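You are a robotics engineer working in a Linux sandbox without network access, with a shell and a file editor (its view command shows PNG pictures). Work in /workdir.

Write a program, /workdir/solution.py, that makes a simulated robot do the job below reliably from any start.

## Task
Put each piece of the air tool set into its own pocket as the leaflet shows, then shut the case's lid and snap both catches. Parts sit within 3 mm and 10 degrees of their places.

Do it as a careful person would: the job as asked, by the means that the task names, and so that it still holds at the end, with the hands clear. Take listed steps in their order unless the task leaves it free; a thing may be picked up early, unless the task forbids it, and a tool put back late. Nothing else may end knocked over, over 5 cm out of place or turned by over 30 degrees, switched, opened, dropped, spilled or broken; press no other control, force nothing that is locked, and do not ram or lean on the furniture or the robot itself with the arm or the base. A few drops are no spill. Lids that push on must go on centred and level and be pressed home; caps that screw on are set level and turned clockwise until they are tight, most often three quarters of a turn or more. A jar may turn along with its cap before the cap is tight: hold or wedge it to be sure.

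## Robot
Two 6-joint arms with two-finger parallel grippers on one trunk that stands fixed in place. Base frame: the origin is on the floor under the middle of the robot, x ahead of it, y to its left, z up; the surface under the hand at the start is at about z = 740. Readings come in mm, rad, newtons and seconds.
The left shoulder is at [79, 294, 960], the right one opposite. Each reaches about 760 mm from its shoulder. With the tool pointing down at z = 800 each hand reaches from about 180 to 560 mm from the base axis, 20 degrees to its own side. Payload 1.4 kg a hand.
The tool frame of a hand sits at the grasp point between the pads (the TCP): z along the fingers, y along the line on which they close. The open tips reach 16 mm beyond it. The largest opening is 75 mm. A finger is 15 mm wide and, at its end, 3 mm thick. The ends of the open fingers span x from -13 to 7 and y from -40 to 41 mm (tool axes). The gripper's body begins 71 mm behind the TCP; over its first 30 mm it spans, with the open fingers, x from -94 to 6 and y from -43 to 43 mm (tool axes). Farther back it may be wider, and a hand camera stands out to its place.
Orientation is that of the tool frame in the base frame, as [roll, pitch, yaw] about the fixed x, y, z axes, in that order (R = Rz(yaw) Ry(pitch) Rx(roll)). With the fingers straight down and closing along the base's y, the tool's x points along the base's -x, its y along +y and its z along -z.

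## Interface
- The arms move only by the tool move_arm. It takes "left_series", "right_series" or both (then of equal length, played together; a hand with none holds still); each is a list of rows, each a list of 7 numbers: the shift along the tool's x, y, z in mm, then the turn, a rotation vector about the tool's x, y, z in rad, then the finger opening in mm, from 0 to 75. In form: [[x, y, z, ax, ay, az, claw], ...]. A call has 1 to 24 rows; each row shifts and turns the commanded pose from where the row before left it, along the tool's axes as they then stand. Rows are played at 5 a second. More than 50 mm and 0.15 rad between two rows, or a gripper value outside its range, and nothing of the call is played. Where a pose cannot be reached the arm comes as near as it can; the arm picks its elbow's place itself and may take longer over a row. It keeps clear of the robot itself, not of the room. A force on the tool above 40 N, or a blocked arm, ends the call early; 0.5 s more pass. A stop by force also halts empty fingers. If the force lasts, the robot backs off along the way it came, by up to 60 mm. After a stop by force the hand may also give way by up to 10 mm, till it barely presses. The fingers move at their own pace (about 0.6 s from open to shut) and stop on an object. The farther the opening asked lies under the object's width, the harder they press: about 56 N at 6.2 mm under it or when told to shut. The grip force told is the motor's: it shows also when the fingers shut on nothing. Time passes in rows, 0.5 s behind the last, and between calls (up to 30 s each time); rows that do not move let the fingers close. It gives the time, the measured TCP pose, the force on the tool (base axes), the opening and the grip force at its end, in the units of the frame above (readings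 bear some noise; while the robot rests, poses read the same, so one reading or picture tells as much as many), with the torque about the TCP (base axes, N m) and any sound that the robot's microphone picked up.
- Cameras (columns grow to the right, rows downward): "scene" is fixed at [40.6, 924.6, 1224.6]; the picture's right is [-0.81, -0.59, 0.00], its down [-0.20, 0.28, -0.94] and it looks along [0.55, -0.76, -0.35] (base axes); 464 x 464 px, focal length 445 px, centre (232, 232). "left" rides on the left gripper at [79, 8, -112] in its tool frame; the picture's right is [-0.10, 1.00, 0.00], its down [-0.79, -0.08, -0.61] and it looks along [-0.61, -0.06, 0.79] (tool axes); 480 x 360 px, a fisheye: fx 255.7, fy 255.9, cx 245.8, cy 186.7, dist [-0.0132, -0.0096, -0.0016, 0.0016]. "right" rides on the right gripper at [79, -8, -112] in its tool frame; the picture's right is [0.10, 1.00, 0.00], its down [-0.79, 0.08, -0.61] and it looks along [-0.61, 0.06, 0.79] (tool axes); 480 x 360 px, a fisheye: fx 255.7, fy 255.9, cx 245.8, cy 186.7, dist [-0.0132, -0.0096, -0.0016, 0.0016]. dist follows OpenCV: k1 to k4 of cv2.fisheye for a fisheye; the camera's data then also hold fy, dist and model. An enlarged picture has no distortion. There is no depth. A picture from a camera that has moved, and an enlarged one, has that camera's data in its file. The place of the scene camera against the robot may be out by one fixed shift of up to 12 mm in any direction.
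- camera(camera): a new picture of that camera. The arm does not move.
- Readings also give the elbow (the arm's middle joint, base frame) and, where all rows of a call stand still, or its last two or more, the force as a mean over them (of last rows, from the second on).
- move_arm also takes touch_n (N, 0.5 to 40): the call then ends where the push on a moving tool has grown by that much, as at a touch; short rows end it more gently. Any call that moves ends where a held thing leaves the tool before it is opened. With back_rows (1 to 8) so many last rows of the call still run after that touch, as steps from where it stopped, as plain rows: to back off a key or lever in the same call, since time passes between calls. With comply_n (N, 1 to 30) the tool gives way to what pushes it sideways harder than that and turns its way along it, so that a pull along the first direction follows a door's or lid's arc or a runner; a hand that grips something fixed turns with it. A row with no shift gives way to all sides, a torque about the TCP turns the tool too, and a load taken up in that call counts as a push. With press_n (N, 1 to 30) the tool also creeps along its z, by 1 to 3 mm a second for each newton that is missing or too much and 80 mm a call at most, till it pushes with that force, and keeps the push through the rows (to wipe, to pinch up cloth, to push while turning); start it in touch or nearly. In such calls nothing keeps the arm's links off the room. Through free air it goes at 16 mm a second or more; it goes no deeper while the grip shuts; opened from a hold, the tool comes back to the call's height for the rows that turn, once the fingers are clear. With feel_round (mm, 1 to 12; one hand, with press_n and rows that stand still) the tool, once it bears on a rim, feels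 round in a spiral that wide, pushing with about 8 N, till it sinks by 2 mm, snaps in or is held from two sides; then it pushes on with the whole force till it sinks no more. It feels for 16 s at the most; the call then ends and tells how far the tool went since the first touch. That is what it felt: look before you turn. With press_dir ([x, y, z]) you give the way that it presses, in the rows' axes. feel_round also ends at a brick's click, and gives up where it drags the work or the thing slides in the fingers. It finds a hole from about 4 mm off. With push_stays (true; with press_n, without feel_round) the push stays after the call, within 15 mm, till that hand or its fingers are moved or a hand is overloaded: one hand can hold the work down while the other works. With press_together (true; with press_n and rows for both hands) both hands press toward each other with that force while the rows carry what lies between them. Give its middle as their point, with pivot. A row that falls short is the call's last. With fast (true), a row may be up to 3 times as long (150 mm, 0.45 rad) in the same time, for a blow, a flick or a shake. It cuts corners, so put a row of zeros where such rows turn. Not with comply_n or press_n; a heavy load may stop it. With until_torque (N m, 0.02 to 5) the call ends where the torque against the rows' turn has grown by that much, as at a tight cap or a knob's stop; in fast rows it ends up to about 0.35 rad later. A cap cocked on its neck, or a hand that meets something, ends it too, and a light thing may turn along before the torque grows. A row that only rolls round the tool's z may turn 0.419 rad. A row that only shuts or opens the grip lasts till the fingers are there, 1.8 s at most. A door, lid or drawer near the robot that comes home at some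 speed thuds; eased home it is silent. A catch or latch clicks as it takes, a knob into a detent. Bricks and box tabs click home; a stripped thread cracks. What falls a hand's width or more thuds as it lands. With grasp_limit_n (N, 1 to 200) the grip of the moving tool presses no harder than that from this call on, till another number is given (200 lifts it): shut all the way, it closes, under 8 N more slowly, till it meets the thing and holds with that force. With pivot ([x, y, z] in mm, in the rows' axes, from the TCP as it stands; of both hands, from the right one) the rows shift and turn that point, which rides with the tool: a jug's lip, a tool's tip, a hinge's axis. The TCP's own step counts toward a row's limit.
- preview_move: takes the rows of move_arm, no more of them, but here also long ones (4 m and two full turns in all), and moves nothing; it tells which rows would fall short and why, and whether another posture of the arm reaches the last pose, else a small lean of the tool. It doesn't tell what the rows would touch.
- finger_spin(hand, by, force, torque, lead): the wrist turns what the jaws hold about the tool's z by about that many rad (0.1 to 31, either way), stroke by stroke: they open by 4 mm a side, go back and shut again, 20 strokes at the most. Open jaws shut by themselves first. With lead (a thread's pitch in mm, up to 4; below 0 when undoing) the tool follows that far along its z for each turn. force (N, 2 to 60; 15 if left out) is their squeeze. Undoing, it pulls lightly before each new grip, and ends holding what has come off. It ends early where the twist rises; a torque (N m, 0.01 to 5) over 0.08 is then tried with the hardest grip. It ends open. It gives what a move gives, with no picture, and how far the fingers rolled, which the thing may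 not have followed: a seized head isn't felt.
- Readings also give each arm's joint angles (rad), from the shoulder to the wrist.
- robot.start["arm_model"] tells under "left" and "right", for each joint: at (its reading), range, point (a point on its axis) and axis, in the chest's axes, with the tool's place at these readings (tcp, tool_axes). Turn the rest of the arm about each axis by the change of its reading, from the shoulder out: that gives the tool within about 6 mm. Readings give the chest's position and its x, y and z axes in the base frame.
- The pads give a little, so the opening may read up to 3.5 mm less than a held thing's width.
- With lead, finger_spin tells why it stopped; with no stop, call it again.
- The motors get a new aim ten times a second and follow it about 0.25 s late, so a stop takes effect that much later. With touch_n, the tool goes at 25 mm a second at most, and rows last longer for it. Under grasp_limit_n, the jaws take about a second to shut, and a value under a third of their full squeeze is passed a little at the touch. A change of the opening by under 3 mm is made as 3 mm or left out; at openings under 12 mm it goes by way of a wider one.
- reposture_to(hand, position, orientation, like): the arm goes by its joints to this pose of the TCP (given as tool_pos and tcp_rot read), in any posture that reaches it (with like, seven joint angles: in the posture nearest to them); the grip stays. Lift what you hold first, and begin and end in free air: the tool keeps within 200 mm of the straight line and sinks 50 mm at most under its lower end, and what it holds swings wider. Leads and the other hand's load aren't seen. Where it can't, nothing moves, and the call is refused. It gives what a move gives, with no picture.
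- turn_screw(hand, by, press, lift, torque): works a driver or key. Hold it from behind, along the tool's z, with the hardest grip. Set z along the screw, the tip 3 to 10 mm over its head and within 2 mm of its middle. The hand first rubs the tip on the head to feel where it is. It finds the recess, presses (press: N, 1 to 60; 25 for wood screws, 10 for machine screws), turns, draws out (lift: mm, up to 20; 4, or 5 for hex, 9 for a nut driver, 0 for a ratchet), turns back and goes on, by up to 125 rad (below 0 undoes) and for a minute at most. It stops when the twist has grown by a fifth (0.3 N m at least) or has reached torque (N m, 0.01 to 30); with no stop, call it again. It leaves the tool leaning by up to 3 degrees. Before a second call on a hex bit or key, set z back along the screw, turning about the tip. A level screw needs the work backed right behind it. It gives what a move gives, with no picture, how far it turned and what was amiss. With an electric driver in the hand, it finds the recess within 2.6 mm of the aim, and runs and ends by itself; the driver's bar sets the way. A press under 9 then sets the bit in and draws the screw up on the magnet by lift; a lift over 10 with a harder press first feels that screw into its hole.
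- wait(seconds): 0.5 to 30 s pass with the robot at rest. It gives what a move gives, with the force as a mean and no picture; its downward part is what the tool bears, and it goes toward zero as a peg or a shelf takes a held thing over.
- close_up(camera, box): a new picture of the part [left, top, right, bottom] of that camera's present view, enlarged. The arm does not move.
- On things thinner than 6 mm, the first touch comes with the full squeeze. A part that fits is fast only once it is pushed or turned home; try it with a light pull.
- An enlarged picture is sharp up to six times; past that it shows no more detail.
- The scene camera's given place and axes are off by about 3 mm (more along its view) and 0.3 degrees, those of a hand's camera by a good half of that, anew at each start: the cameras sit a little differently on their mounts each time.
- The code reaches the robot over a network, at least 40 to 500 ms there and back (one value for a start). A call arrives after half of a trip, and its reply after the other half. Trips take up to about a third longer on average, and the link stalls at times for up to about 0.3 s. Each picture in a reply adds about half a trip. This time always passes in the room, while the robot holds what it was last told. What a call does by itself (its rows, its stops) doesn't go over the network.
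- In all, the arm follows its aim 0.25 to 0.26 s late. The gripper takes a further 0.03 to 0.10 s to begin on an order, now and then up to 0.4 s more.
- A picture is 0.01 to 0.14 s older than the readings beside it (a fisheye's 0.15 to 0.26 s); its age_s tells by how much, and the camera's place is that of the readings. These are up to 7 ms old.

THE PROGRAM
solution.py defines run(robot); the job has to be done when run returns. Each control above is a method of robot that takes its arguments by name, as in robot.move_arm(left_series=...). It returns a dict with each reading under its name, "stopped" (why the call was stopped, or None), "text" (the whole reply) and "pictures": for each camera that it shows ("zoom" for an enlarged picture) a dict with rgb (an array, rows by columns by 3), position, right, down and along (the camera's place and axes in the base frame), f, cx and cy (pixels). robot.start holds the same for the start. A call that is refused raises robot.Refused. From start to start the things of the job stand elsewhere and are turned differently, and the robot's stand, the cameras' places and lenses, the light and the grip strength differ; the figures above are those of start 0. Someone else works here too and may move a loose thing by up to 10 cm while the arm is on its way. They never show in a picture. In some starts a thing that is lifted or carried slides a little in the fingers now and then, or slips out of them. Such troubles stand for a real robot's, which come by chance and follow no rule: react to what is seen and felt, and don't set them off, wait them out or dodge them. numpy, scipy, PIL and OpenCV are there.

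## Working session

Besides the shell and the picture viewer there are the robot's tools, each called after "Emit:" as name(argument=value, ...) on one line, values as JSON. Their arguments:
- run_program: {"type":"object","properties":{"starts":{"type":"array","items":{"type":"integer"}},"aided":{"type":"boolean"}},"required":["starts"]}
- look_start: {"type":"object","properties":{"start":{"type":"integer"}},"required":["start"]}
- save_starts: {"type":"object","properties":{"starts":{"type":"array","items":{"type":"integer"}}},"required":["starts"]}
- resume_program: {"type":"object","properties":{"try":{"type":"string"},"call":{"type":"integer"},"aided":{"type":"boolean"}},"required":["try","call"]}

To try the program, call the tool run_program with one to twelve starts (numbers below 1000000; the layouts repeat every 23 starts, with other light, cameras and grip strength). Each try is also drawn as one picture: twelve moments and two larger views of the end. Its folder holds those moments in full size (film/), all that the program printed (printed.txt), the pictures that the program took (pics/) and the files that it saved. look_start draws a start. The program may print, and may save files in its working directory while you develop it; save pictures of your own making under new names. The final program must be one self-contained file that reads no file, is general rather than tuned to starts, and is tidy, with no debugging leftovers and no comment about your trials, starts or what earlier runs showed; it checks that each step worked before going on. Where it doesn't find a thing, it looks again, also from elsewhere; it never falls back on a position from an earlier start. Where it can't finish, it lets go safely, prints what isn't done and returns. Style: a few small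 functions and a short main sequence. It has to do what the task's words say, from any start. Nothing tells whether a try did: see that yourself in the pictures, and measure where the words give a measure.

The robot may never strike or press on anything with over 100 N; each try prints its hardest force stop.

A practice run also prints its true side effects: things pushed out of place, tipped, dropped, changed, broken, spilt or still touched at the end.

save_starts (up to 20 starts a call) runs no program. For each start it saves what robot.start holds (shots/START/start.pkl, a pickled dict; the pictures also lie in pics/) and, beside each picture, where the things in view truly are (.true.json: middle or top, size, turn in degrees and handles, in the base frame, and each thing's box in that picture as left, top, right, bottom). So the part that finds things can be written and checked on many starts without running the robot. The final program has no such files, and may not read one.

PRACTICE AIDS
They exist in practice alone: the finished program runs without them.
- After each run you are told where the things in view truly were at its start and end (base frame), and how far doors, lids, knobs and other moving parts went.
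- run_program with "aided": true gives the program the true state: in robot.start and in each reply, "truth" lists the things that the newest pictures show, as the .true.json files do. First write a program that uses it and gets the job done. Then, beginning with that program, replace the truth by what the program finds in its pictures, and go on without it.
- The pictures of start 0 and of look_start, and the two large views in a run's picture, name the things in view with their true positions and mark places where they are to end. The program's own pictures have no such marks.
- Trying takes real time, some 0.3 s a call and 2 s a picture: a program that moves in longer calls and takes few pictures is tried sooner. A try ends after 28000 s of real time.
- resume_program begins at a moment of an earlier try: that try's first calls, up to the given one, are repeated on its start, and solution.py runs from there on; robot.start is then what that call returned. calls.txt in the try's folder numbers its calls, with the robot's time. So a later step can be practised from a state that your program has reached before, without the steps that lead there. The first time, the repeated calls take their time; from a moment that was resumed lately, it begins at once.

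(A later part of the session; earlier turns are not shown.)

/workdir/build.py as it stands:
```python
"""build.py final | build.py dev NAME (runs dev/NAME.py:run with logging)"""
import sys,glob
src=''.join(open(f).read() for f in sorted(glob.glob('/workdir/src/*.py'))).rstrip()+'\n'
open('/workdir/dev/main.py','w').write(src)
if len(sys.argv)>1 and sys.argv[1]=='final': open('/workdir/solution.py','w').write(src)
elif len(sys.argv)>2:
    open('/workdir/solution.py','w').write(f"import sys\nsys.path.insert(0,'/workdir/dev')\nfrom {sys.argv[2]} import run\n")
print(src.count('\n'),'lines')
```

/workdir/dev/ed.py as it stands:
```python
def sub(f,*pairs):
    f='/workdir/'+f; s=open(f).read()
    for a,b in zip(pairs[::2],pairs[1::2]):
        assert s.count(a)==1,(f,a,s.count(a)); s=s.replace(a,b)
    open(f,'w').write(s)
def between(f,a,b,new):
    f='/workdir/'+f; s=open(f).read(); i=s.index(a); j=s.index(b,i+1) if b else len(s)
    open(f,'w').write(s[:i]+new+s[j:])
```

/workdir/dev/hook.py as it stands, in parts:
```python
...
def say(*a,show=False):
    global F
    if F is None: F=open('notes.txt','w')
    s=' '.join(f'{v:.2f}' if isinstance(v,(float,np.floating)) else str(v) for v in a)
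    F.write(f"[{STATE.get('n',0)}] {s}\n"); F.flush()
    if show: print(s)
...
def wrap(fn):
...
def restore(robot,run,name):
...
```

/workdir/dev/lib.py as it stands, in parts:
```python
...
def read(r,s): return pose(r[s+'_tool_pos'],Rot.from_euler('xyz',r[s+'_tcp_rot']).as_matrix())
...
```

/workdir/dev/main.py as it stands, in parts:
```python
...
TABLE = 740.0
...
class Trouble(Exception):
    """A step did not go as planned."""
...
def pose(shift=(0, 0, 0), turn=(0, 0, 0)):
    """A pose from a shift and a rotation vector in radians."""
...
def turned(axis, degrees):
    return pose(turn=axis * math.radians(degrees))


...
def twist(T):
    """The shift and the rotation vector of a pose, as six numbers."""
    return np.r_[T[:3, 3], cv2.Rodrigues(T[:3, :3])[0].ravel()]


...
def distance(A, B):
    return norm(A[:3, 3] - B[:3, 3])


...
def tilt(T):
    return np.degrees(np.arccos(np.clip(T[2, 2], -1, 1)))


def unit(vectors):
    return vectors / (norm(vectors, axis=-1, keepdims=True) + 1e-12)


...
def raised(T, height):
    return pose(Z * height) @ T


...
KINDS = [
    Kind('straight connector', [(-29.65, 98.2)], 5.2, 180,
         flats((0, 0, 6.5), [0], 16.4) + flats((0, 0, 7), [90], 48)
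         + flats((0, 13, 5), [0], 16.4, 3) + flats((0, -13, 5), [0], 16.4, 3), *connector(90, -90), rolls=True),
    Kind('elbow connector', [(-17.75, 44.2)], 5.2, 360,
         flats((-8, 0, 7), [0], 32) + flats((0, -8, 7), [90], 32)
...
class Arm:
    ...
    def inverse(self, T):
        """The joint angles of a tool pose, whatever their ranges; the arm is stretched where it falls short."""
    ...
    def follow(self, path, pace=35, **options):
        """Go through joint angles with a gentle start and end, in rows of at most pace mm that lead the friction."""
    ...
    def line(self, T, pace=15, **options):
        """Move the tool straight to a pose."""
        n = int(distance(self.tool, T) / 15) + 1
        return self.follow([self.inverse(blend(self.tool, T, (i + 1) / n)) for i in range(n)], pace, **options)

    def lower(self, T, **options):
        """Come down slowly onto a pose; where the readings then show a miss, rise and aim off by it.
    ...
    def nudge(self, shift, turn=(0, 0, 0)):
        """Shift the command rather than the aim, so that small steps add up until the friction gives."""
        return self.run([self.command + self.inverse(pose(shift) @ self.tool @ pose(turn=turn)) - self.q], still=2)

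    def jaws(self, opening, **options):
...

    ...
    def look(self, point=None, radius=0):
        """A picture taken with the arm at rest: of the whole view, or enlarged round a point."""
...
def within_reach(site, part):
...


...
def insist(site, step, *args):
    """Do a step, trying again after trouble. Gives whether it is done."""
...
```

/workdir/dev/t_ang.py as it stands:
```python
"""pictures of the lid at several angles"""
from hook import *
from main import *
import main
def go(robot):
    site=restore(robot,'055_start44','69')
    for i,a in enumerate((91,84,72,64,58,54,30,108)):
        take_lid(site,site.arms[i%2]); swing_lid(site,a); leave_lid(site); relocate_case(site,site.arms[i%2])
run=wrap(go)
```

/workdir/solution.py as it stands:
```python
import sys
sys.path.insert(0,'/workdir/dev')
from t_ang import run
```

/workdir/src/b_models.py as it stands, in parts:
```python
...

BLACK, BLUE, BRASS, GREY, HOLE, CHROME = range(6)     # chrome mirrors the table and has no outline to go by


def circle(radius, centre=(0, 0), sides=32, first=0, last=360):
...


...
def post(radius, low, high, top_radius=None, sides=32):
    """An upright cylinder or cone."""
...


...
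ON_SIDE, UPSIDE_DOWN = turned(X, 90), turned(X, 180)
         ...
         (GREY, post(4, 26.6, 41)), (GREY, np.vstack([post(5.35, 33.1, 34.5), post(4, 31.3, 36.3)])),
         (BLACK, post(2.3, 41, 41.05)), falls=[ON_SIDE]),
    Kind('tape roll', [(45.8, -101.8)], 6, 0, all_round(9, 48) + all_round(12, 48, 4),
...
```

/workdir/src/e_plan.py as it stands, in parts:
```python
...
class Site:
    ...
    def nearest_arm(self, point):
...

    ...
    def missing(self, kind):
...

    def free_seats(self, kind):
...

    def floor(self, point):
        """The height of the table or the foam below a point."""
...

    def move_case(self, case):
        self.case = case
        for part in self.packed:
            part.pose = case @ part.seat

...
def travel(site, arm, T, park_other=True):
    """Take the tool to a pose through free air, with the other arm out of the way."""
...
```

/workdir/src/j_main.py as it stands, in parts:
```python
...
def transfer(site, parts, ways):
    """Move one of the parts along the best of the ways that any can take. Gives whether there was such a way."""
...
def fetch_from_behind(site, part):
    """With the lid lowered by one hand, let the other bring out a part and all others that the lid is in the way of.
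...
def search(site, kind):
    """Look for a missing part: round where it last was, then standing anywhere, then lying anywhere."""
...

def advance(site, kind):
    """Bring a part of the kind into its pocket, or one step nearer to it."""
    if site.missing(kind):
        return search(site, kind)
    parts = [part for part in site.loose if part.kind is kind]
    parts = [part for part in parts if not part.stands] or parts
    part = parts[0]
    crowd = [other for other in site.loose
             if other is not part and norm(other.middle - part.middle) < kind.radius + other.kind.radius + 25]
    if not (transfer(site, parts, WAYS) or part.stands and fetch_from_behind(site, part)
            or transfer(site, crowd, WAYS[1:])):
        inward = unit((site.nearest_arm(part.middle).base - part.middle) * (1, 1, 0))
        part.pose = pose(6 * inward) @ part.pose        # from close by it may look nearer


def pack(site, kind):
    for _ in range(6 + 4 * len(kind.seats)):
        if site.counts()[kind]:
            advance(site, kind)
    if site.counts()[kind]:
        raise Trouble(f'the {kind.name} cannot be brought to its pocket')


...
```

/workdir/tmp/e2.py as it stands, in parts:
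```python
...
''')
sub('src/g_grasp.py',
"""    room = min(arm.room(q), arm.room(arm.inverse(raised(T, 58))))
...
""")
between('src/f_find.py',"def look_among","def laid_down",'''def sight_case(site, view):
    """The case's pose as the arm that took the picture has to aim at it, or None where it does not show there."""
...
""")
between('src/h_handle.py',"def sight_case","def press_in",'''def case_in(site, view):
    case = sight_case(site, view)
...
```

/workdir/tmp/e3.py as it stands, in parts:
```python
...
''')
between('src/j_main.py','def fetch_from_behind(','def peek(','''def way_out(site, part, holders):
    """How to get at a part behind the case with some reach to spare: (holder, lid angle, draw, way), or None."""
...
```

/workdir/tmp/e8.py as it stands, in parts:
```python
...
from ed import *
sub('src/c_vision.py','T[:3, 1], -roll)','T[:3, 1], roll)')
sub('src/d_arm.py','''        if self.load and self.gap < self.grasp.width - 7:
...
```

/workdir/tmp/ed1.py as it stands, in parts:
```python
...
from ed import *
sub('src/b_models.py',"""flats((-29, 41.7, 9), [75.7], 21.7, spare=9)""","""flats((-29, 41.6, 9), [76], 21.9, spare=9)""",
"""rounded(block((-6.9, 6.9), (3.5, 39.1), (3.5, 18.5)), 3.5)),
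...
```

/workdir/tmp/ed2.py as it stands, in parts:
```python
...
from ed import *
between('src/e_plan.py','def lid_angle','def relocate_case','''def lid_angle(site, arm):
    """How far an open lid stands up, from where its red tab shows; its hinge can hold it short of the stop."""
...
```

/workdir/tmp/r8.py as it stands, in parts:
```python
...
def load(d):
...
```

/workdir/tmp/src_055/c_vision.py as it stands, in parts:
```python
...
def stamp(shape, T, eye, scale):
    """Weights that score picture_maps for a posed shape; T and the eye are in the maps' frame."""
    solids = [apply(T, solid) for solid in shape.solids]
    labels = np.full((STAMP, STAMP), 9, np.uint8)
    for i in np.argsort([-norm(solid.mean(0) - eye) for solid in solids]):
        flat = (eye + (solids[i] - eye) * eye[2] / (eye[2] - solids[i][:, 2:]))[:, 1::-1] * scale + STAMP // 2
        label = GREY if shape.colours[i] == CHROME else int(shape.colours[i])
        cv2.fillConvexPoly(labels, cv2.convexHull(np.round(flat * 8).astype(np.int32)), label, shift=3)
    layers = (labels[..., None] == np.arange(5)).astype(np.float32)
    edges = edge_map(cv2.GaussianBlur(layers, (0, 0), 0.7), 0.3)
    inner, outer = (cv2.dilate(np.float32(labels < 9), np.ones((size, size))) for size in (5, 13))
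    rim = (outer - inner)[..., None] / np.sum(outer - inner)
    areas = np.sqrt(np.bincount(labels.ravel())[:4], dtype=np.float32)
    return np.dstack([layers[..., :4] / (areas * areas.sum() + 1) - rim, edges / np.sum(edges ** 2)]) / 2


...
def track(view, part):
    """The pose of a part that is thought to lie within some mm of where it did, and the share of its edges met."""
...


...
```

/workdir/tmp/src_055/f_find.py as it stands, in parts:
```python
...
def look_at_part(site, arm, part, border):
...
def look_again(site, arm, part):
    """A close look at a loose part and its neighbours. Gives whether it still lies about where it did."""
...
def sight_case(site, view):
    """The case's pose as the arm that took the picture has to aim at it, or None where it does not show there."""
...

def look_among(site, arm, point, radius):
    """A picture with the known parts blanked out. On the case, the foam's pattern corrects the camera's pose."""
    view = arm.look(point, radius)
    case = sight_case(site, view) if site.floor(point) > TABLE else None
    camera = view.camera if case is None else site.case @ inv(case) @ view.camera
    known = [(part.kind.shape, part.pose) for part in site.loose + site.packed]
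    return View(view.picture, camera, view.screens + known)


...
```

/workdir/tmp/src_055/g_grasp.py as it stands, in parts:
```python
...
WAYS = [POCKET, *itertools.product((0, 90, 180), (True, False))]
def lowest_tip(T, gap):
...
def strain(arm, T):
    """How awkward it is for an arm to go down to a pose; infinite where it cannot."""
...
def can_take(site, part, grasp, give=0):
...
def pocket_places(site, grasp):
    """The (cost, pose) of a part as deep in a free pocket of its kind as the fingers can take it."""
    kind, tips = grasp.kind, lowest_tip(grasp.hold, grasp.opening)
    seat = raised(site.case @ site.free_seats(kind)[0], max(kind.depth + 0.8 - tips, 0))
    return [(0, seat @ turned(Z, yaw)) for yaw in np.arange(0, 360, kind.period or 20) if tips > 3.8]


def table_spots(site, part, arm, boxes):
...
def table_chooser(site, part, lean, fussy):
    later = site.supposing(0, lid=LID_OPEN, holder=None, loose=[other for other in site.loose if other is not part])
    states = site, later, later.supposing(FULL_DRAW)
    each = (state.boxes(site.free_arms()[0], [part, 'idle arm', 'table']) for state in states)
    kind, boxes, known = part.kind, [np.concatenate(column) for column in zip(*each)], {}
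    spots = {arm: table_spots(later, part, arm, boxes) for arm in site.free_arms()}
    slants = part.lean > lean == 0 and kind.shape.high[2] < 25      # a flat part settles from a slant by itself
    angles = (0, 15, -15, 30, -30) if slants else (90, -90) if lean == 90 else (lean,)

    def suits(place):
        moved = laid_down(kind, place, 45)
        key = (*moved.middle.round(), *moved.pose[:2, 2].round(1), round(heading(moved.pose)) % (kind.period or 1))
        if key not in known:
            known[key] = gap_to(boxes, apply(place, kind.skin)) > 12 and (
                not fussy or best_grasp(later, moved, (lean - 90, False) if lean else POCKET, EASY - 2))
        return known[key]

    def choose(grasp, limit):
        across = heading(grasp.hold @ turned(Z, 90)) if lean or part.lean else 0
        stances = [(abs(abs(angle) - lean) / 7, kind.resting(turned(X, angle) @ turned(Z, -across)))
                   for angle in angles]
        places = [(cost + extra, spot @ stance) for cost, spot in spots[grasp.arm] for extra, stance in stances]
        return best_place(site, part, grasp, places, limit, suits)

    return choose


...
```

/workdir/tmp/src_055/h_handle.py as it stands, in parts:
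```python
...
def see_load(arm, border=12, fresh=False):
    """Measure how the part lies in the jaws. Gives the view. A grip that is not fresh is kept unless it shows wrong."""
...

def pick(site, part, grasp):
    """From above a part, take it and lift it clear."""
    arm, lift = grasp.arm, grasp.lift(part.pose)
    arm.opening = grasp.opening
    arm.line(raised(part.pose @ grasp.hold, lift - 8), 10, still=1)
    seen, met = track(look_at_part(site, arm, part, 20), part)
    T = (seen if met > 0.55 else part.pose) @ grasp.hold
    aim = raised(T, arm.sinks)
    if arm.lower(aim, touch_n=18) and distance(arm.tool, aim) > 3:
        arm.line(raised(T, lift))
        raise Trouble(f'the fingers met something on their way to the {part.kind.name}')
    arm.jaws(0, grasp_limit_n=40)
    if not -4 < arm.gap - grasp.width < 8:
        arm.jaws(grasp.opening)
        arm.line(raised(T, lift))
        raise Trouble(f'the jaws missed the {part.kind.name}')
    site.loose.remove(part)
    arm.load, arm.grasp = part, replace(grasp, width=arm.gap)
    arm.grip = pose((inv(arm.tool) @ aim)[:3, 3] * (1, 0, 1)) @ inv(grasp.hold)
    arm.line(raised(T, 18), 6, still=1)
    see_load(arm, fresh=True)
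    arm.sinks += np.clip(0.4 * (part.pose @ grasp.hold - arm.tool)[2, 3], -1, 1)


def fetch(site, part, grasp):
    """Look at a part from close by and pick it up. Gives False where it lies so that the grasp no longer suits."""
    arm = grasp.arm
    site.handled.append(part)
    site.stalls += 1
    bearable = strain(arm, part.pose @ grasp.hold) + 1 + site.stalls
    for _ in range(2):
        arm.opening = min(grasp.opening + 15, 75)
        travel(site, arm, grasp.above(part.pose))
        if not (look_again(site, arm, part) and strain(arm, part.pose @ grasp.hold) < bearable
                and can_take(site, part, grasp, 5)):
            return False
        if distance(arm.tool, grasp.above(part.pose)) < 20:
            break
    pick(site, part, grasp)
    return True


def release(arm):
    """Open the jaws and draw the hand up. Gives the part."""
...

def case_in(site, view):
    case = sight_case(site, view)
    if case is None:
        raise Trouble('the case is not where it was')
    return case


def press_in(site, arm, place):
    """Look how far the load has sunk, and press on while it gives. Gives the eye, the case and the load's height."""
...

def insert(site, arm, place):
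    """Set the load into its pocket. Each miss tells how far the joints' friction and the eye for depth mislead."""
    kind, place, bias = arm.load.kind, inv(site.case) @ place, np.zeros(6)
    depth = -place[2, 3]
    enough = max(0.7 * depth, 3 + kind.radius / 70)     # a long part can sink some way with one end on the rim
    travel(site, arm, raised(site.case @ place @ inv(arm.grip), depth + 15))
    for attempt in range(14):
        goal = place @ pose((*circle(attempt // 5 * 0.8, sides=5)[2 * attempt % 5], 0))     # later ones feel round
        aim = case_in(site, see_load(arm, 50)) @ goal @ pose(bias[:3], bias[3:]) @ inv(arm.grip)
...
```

```bash
cd /workdir; export OMP_NUM_THREADS=1 OPENBLAS_NUM_THREADS=1; cat > tmp/ed3.py <<'E'
import sys; sys.path.insert(0,'/workdir/dev')
from ed import *
sub('src/b_models.py',"""BLACK, BLUE, BRASS, GREY, HOLE, CHROME = range(6)     # chrome mirrors the table and has no outline to go by
""","""# Chrome mirrors the table and has no outline to go by; a facet is flat steel that shows against the steel round it.
BLACK, BLUE, BRASS, GREY, HOLE, CHROME, FACET = range(7)
""","""         (BLACK, post(2.3, 41, 41.05)), falls=[ON_SIDE]),""","""         (FACET, post(9.5, 20.7, 20.75, sides=6)), (BLACK, post(2.3, 41, 41.05)), falls=[ON_SIDE]),""")
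sub('src/c_vision.py',"label = GREY if shape.colours[i] == CHROME else int(shape.colours[i])","label = GREY if shape.colours[i] in (CHROME, FACET) else int(shape.colours[i])")
sub('src/g_grasp.py',"""    seat = raised(site.case @ site.free_seats(kind)[0], max(kind.depth + 0.8 - tips, 0))
    return [(0, seat @ turned(Z, yaw)) for yaw in np.arange(0, 360, kind.period or 20) if tips > 3.8]
""","""    seat = raised(site.case @ site.free_seats(kind)[0], max(kind.depth + 0.8 - tips, 0))
    grazing = max(180 - tilt(grasp.hold) - 38, 0) / 5       # a low camera sees the foam's pattern badly
    return [(grazing, seat @ turned(Z, yaw)) for yaw in np.arange(0, 360, kind.period or 20) if tips > 3.8]
""","""    slants = part.lean > lean == 0 and kind.shape.high[2] < 25      # a flat part settles from a slant by itself
""","""    slants = not lean and (part.lean or not fussy) and kind.shape.high[2] < 25      # a flat part settles by itself
""","if lean or part.lean else 0\n","if lean or part.lean or slants else 0\n")
sub('src/h_handle.py',"""    seen, met = track(look_at_part(site, arm, part, 20), part)
    T = (seen if met > 0.55 else part.pose) @ grasp.hold
    aim = raised(T, arm.sinks)
    if arm.lower(aim, touch_n=18) and distance(arm.tool, aim) > 3:
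        arm.line(raised(T, lift))
        raise Trouble(f'the fingers met something on their way to the {part.kind.name}')
    arm.jaws(0, grasp_limit_n=40)
    if not -4 < arm.gap - grasp.width < 8:
        arm.jaws(grasp.opening)
        arm.line(raised(T, lift))
        raise Trouble(f'the jaws missed the {part.kind.name}')
""","""    T = sight_part(site, arm, part) @ grasp.hold
    aim = raised(T, arm.sinks)
    blocked = arm.lower(aim, touch_n=18) and distance(arm.tool, aim) > 3
    if not blocked:
        arm.jaws(0, grasp_limit_n=40)
    if blocked or not -4 < arm.gap - grasp.width < 8:
        arm.jaws(grasp.opening)
        arm.line(raised(T, lift))
        if not part.stands:     # it has to be looked at afresh
            site.loose.remove(part)
        raise Trouble(f'the fingers {"met something near" if blocked else "missed"} the {part.kind.name}')
""","""def pick(site, part, grasp):""","""def sight_part(site, arm, part):
    \"\"\"Where an arm has to aim at a loose part. On the case, the foam's pattern is a surer guide than the part.\"\"\"
    if site.on_case(part):
        return case_in(site, arm.look(part.middle, part.kind.radius + 50)) @ inv(site.case) @ part.pose
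    seen, met = track(look_at_part(site, arm, part, 20), part)
    return seen if met > 0.55 else part.pose


def pick(site, part, grasp):""","""        if not (look_again(site, arm, part) and strain(arm, part.pose @ grasp.hold) < bearable
                and can_take(site, part, grasp, 5)):
            return False
""","""        there = site.on_case(part) or look_again(site, arm, part)
        if not (there and strain(arm, part.pose @ grasp.hold) < bearable and can_take(site, part, grasp, 5)):
            return False
""","""def case_in(site, view):
    case = sight_case(site, view)
    if case is None:
        raise Trouble('the case is not where it was')
    return case


""","")
between('src/h_handle.py','def insert(',None,'''def sink(site, arm, place):
    """Get the load into a place in the case's frame. Gives the case as the arm sees it.

    Each miss tells how far the joints' friction and the eye for depth mislead.
    """
    kind, depth, bias = arm.load.kind, -place[2, 3], np.zeros(6)
    enough = max(0.7 * depth, 3 + kind.radius / 70)     # a long part can sink some way with one end on the rim
    bearable = strain(arm, site.case @ place @ inv(arm.grip)) + 6
    for attempt in range(11):
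        goal = place @ pose((*circle(attempt // 4 * 0.8, sides=5)[2 * attempt % 5], 0))     # later ones feel round
        aim = case_in(site, see_load(arm, 50)) @ goal @ pose(bias[:3], bias[3:]) @ inv(arm.grip)
        if attempt and strain(arm, aim) > bearable:
            raise Trouble(f'the {kind.name} has turned too far in the jaws')
        arm.follow([arm.inverse(raised(aim, depth + up)) for up in (9, -min(depth + 3, 7))], 2, still=1)
        eye, case, height = press_in(site, arm, place)
        if height < -enough:
            return case
        if height > 12:
            raise Trouble(f'something keeps the {kind.name} from its pocket')
        if height < -2.1:       # the fingers may bear on the foam: sinking as far once more will do
            enough = max(0.7 * depth - 0.6, 2)
        else:                   # it bears on the rim, so its true height is nil
            foot = arm.tool @ arm.grip
            arm.grip = inv(arm.tool) @ pose(0.7 * np.clip(height, -1.3, 1.5) * unit(foot[:3, 3] - eye)) @ foot
        bias -= 0.35 * np.clip(twist(inv(case @ goal) @ arm.tool @ arm.grip), -2.5, 2.5) * (1, 1, 0, 0, 0, 1)
        arm.line(raised(arm.tool, 16 - min(height, 0)), 6, still=1)
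    raise Trouble(f'the {kind.name} does not go into its pocket')


def insert(site, arm, place):
    """Set the load into its pocket and let go of it."""
    kind, place = arm.load.kind, inv(site.case) @ place
    travel(site, arm, raised(site.case @ place @ inv(arm.grip), 15 - place[2, 3]))
    case = sink(site, arm, place)
    for step in range(8):       # the fingers have to open above the foam
        short = 1.5 - lowest_tip(inv(case) @ arm.tool, arm.gap)
        if short > 1.3:
            arm.nudge(Z * min(short, 2)) if step else arm.line(raised(arm.tool, short), 1.5, still=1)
    part = release(arm)
    part.seat = raised(place, -place[2, 3] - kind.depth)
    part.pose = site.case @ part.seat
    site.packed.append(part)
''')
sub('src/f_find.py',"""def look_among(""","""def case_in(site, view):
    case = sight_case(site, view)
    if case is None:
        raise Trouble('the case is not where it was')
    return case


def look_among(""")
sub('src/e_plan.py',"""    def move_case(self, case):""","""    def on_case(self, part):
        return not part.stands and self.floor(part.middle) > TABLE

    def move_case(self, case):""")
between('src/j_main.py','def advance(','def pack(','''def make_room(site, part):
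    """Take a neighbour of a part away, even out of its pocket. Gives whether there was one to take."""
    def near(parts):
        gaps = [(norm(other.middle - part.middle) - other.kind.radius, other) for other in parts if other is not part]
        return [other for gap, other in sorted(gaps, key=merit_of) if gap < part.kind.radius + 25]

    if transfer(site, near(site.loose), WAYS[1:]):
        return True
    for other in near(site.packed) if site.on_case(part) else ():
        site.packed.remove(other)
        site.loose.append(other)
        if transfer(site, [other], WAYS[1:3]):
            return True
        site.packed.append(site.loose.pop())
    return False


def advance(site, kind):
    """Bring a part of the kind into its pocket, or one step nearer to it."""
    if site.missing(kind):
        return search(site, kind)
    parts = [part for part in site.loose if part.kind is kind]
    parts = [part for part in parts if not part.stands] or parts
    part = parts[0]
    if transfer(site, parts, WAYS) or part.stands and fetch_from_behind(site, part) or make_room(site, part):
        return
    if site.on_case(part):      # it has to be looked at afresh
        site.loose.remove(part)
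        site.handled.append(part)
    else:                       # from close by it may look nearer
        part.pose = pose(6 * unit((site.nearest_arm(part.middle).base - part.middle) * (1, 1, 0))) @ part.pose


''')
E
./py tmp/ed3.py; python3 build.py dev t_res; awk 'length>120' src/*.py; ls dev/t_*; cat dev/t_rep.py | head -30; grep -h "case met" runs/05[35]_*/notes.txt | awk '{for(i=1;i<=NF;i++) if($i=="z") print int($(i+1))}' | sort -n | uniq -c | tr '\n' ';'
```

```text
2135 lines
dev/t_a.py
dev/t_ang.py
dev/t_catch.py
dev/t_data.py
dev/t_draw.py
dev/t_drop.py
dev/t_feel.py
dev/t_firm.py
dev/t_fric.py
dev/t_full.py
dev/t_gun.py
dev/t_keys.py
dev/t_lid.py
dev/t_osc.py
dev/t_probe.py
dev/t_rep.py
dev/t_settle.py
dev/t_slip.py
dev/t_str.py
dev/t_tab.py
"""repeatability of the descent, with and without a one-sided approach"""
from hook import *
from main import *
import main
def go(robot):
    site=restore(robot,RUN,CK)
    for side,xy in (('left',(30,63)),('right',(-12,-72)),('right',(45,-38))):
        arm=site.arms[side=='right']; arm.opening=20
        place=inv(site.case)@hand(apply(site.case,(*xy,42)),-16*arm.sign,-15)
        travel(site,arm,raised(site.case@place,18))
        for mode in (0,1):
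            bias=np.zeros(6); M=[]
            for attempt in range(9):
                goal=place@pose((*circle(min(attempt//3,2.5)*.7,sides=5)[2*attempt%5],0))
                look=lambda: sight_case(site,arm.look(apply(site.case,(*xy,0)),90))
                aim=look()@goal@pose(bias[:3],bias[3:])
                path=[arm.inverse(raised(aim,up)) for up in (10,-6)]
                if mode: path.insert(0,arm.inverse(raised(aim,14))+1.3*DRAG*(1,0,1,0,1,1))
                arm.follow(path,2,still=1)
                m=twist(inv(look()@goal)@arm.tool); M.append(m)
                bias-=(0.4,0.7)[mode]*np.clip(m,-2.5,2.5)*(1,1,0,0,0,1)
                arm.line(raised(arm.tool,19),6,still=1)
            M=np.array(M); say(side,mode,'x',M[:,0],'y',M[:,1],'yaw',deg(M[:,5]),show=True)
        park(site,arm)
RUN,CK='036_start32','69'
run=wrap(go)
     20 -16;     18 -15;      6 -14;      1 -13;      1 -12;      7 -11;     45 -10;     27 -9;     28 -8;     62 -7;     87 -6;     76 -5;     72 -4;     52 -3;     22 -2;     48 -1;    127 0;      9 1;      6 2;      2 3;      3 4;      8 5;     10 6;     16 7;     20 8;     32 9;     33 10;     28 11;     41 12;     46 13;     76 14;     75 15;     56 16;     49 17;     23 18;     10 19;      8 20;      3 21;      2 22;      1 31;      3 35;      7 36;      6 37;      2 40;      5 41;      4 42;      2 43;
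```

```bash
cd /workdir; export OMP_NUM_THREADS=1 OPENBLAS_NUM_THREADS=1; cat > tmp/ed4.py <<'E'
import sys; sys.path.insert(0,'/workdir/dev')
from ed import *
sub('src/h_handle.py',"        if height > 12:","        if attempt and height > 12:")
between('src/j_main.py','def make_room(','def advance(','''def neighbours(part, others):
    """Those of the others that lie close to a part, the closest first."""
    gaps = [(norm(other.middle - part.middle) - other.kind.radius, other) for other in others if other is not part]
    return [other for gap, other in sorted(gaps, key=merit_of) if gap < part.kind.radius + 25]


def make_room(site, part):
    """Take a neighbour of a part away, even out of its pocket. Gives whether there was one to take."""
    if transfer(site, neighbours(part, site.loose), WAYS[1:]):
        return True
    frees = lambda gone: within_reach(replace(site, packed=[other for other in site.packed if other not in gone]), part)
    packed = neighbours(part, site.packed)
    for other in sorted(packed, key=lambda other: not frees([other])) if site.on_case(part) and frees(packed) else ():
        site.packed.remove(other)
        site.loose.append(other)
        if transfer(site, [other], WAYS[1:3]):
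            return True
        site.packed.append(site.loose.pop())
    return False


''')
E
./py tmp/ed4.py; cat > dev/t_res.py <<'E'
"""go on from a checkpoint: tmp/res.txt holds 'run call kinds...'"""
from hook import *
from main import *
import main
def go(robot):
    run_,ck,*names=open('/workdir/tmp/res.txt').read().split()
    site=restore(robot,run_,ck)
    for name in names:
        kind=next(k for k in KINDS if name in k.name)
        say('DONE',name,main.insist(site,main.pack,kind),show=True)
run=wrap(go)
E
echo "055_start29 252 nipple" > tmp/res.txt; python3 build.py dev t_res; awk 'length>120' src/*.py
```

```text
2139 lines
```

Emit:
resume_program(try="055_start29", call=252, aided=true)

```text
start 29: the program ran to its end; ended at 1030 s after 123 calls; force stops 0; side effects: none; picture: runs/060_start29/film.png
truly, at the start (base frame, mm): blow gun middle [536.0, 332.0, 751.0], turned -91.0 degrees; dial gauge middle [515.0, -217.0, 752.0], turned 17.0 degrees; thread tape roll middle [312.0, -278.0, 749.0], turned 111.0 degrees; tire chuck middle [305.0, 332.0, 749.0], turned -122.0 degrees; quick coupler middle [393.0, -267.0, 762.0], turned -136.0 degrees; hex reducer middle [612.0, -107.0, 755.0], turned -156.0 degrees; quick coupler middle [513.0, -296.0, 762.0], turned -78.0 degrees; hex reducer middle [574.0, -395.0, 755.0], turned -133.0 degrees; steel nipple middle [247.0, 104.0, 760.0], turned -113.0 degrees; steel nipple middle [451.0, -215.0, 760.0], turned 69.0 degrees; steel nipple middle [515.0, -120.0, 760.0], turned -40.0 degrees; tee connector middle [462.0, 446.0, 748.0], turned -54.0 degrees; elbow connector middle [490.0, 530.0, 748.0], turned -7.0 degrees; straight connector middle [433.0, 304.0, 748.0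], turned 123.0 degrees; left case catch middle [296.0, 135.0, 757.0], turned to 60.0 degrees (shut 0.0, open 60.0); air tool case middle [402.0, 50.0, 752.0], turned -90.0 degrees
truly, at the end (base frame, mm): blow gun middle [435.0, 114.0, 766.0], turned -90.0 degrees; dial gauge middle [515.0, -217.0, 752.0], turned 17.0 degrees; thread tape roll middle [312.0, -278.0, 749.0], turned 111.0 degrees; tire chuck middle [341.0, 123.0, 768.0], turned -90.0 degrees; quick coupler middle [393.0, -267.0, 762.0], turned -136.0 degrees; hex reducer middle [612.0, -107.0, 755.0], turned -156.0 degrees; quick coupler middle [513.0, -296.0, 762.0], turned -78.0 degrees; hex reducer middle [574.0, -395.0, 755.0], turned -133.0 degrees; steel nipple middle [341.0, 17.0, 774.0], turned -29.0 degrees; steel nipple middle [379.0, 17.0, 774.0], turned -30.0 degrees; steel nipple middle [361.0, 48.0, 774.0], turned 90.0 degrees; tee connector middle [422.0, 90.0, 767.0], turned -87.0 degrees; elbow connector middle [378.0, 86.0, 767.0], turned -91.0 degrees; straight connector middle [375.0, 148.0, 767.0], turned 90.0 degrees; air tool case middle [402.0, 50.0, 752.0], turned -90.0 degrees; right case catch middle [296.0, -35.0, 757.0], turned to 60.0 degrees (shut 0.0, open 60.0)
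truly, parts that move: left case catch turns from 0 (shut) to 60 (open) degrees: 60 at the start, 60 to 60 on the way, 60 at the end; right case catch turns from 0 (shut) to 60 (open) degrees: 60 at the start, 60 to 60 on the way, 60 at the end; clear case lid turns from 0 (shut) to 108 (open) degrees: 108 at the start, 108 to 108 on the way, 108 at the end
DONE nipple True
real 395.06 cpu 235.64 calls 375 pics 42
```

```bash
cd /workdir; X="reply: None" W=190 ./n 060 | grep -v checkpoint | head -70
```

```text
[259] JUDGE pic 3 steel nipple [360.1 43.1 772. ] False [(0.9, 92), (0.76, 98), (0.69, 103)] loose [] TRUE [363.0, 29.0, 772.0] 90
[261] SUSPECTS pic 4 steel nipple [360.1 43.1 772. ] [(1.0, 144), (0.94, 94), (0.9, 79)] [array([339.9, 84.1, 775.6]), array([360.6, 23.2, 770.2])]
[267] JUDGE pic 7 steel nipple [339.9 84.1 775.6] False [(0.82, 91), (0.71, 89), (0.66, 98)] loose [] TRUE [363.0, 29.0, 772.0] 90
[273] JUDGE pic 10 steel nipple [360.6 23.2 770.2] True [(0.93, 92), (0.72, 122), (0.54, 26)] loose [(array([360.8, 23.6, 772.7]), 92)] TRUE [363.0, 29.0, 772.0] 90
[274] PICK steel nipple left [379.3 12.1 774.5] z0 14.00 yaw -40 pitch 0 tilt 0 w 10.70 t 751.20
[280] load pic 12 met 0.76 n 6 gap 9.80 grip [-0.3 -0.2 0.7 0.3 -0.4 -1.6]
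[280] SET DOWN [415. 305.] 90.00 tilt 0
[282] load pic 13 met 0.72 n 2 gap 9.80 grip [-0.3 -0.2 0.7 0.3 -0.4 -1.6]
[287] PICK steel nipple right [341.4 12. 774.5] z0 14.00 yaw 0 pitch -28 tilt 0 w 16.40 t 807.80
[293] load pic 15 met 0.75 n 1 gap 15.20 grip [-1.6 0.1 1. -0.2 0.3 -0.4]
[293] SET DOWN [ 415. -360.] 120.00 tilt 0
[295] load pic 16 met 0.86 n 2 gap 15.20 grip [-1.6 0.1 1. -0.2 0.3 -0.4]
[299] PICK steel nipple right [360.8 23.6 772.7] z0 33.30 yaw 102 pitch -50 tilt 92 w 10.70 t 845.60
[307] load pic 18 met 0.76 n 3 gap 9.80 grip [ -4.9 1.4 2.1 8.1 8.5 -11. ]
[307] SET DOWN [ 325. -195.] 23.66 tilt 0
[309] load pic 19 met 0.64 n 2 gap 9.80 grip [ -4.9 1.4 2.1 8.1 8.5 -11. ]
[316] again pic 20 steel nipple (array([-2.7, 1.6, 0. ]), -2)
[316] PICK steel nipple left [412.3 306.6 760.5] z0 0.00 yaw 88 pitch 0 tilt 0 w 16.40 t 893.00
[322] load pic 22 met 0.77 n 1 gap 15.60 grip [ 0.7 -0.1 0.8 0.1 -0.4 0. ]
[322] INSERT yaw -60 pitch 0 q [0.77, 0.9, 1.32, 0.93, 1.57, -0.27] z -10.00
[325] load pic 23 met 0.76 n 2 gap 15.60 grip [ 0.7 -0.1 0.8 0.1 -0.4 0. ]
[325] case met 0.96 miss [ 2.2 2.7 28.3 0.1 -0.3 0.3] z 18.31 znom 19.05 mid [-21.3 -33.2 38.8] TRUE [-19. -33. 40.] yaw 60 tilt 0 case [402.0,
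[327] case met 0.91 miss [ 0.4 -1. 3.1 0.2 -0.3 -0.1] z -6.88 znom -6.13 mid [-25.4 -33.5 13.6] TRUE [-23. -33. 15.] yaw 60 tilt 0 case [402.0,
[329] case met 0.87 miss [ 0.4 -1. -0.9 0.3 -0.4 -0.1] z -10.94 znom -10.19 mid [-25.4 -33.5 9.6] TRUE [-23. -33. 11.] yaw 60 tilt 1 case [402.0,
[333] SEATED pic 26 steel nipple met 0.70 [-0.4 -0.6 0.1] mid [-24.6 -32.8 10.5] TRUE [-23. -33. 10.] yaw 60 tilt 0 case [402.0,
[336] again pic 27 steel nipple (array([-3.8, 0.5, 0. ]), 0)
[336] PICK steel nipple right [ 411.2 -359.5 760.5] z0 0.00 yaw 0 pitch 0 tilt 0 w 16.40 t 941.30
[342] load pic 29 met 0.67 n 36 gap 15.60 grip [-1.1 0.1 2.5 0.1 -0.3 0.1]
[342] INSERT yaw 0 pitch 0 q [0.77, 0.9, 1.33, 0.92, 1.57, 0.76] z -10.00
[344] load pic 30 met 0.70 n 2 gap 15.60 grip [-1.1 0.1 2.5 0.1 -0.3 0.1]
[344] case met 0.94 miss [-1.8 -2.6 28. -0.5 0.2 -0.4] z 18.04 znom 21.34 mid [-59.6 -33.1 38.6] TRUE [-58. -33. 39.] yaw 60 tilt 0 case [402.0,
[346] case met 0.85 miss [ 0.6 0.2 2.1 0.1 -0.1 0.3] z -7.92 znom -4.62 mid [-62.9 -32.4 12.6] TRUE [-61. -33. 13.] yaw 61 tilt 1 case [402.0,
[348] case met 0.84 miss [ 0.6 0.1 -0.2 0.1 -0.1 0.3] z -10.23 znom -6.93 mid [-62.8 -32.3 10.3] TRUE [-61. -33. 11.] yaw 61 tilt 1 case [402.0,
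[352] SEATED pic 33 steel nipple met 0.64 [0.7 0.4 0.5] mid [-62.5 -32.8 10.5] TRUE [-61. -33. 10.] yaw 61 tilt 0 case [402.0,
[354] again pic 34 steel nipple (array([2.4, 3.6, 0. ]), 1)
[354] PICK steel nipple right [ 327.4 -191.4 760.5] z0 0.00 yaw 25 pitch -15 tilt 0 w 16.40 t 983.30
[361] load pic 36 met 0.88 n 1 gap 15.60 grip [-1.4 0.2 2.5 0.1 -0.1 0.3]
[361] INSERT yaw 121 pitch -15 q [0.83, 0.88, 1.33, 0.85, 1.32, -1.26] z -10.00
[363] load pic 37 met 0.85 n 2 gap 15.60 grip [-1.4 0.2 2.5 0.1 -0.1 0.3]
[363] case met 0.87 miss [ 1.1 1.7 25.4 -0.1 0.1 0.2] z 15.43 znom 16.75 mid [-45.7 -1.6 36. ] TRUE [-42. -3. 37.] yaw 180 tilt 1 case [402.0
[365] case met 0.97 miss [-1.1 -0.2 9. -0.2 0.1 -0.1] z -0.98 znom 0.34 mid [-42.9 -2.7 19.5] TRUE [-39. -4. 20.] yaw 180 tilt 1 case [402.0
[367] load pic 39 met 0.85 n 2 gap 15.60 grip [-1.1 0.2 1.9 0.1 -0.1 0.3]
[367] case met 0.93 miss [-1.4 0.9 22.8 0.7 0.2 -0.1] z 12.82 znom 13.64 mid [-43.5 -3.3 33.3] TRUE [-40. -4. 34.] yaw 180 tilt 1 case [402.0
[369] case met 0.94 miss [ 0.8 0.4 3.4 -0.1 0. 0.1] z -6.58 znom -5.76 mid [-44.4 -1.3 13.9] TRUE [-41. -2. 14.] yaw 180 tilt 1 case [402.0
[371] case met 0.96 miss [ 0.9 0.2 -0.4 -0.2 0. 0.1] z -10.41 znom -9.59 mid [-44.3 -1.1 10.1] TRUE [-41. -2. 11.] yaw 180 tilt 1 case [402.0
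[375] SEATED pic 42 steel nipple met 0.71 [0.3 0.1 0. ] mid [-43.6 -1.8 10.5] TRUE [-41. -2. 10.] yaw 180 tilt 0 case [402.0
[375] DONE nipple True
[375] real 395.06 cpu 235.64 calls 375 pics 42
```

```bash
cd /workdir && python3 build.py dev t_full && wc -l solution.py dev/main.py src/*.py && cat solution.py | head -50 && ls
```

```text
2139 lines
     3 solution.py
  2139 dev/main.py
    89 src/a_base.py
   279 src/b_models.py
   368 src/c_vision.py
   220 src/d_arm.py
   334 src/e_plan.py
   182 src/f_find.py
   146 src/g_grasp.py
   158 src/h_handle.py
   153 src/i_lid.py
   210 src/j_main.py
  4281 total
import sys
sys.path.insert(0,'/workdir/dev')
from t_full import run
build.py
dev
n
pics
py
runs
shots
solution.py
src
start0
tmp
```

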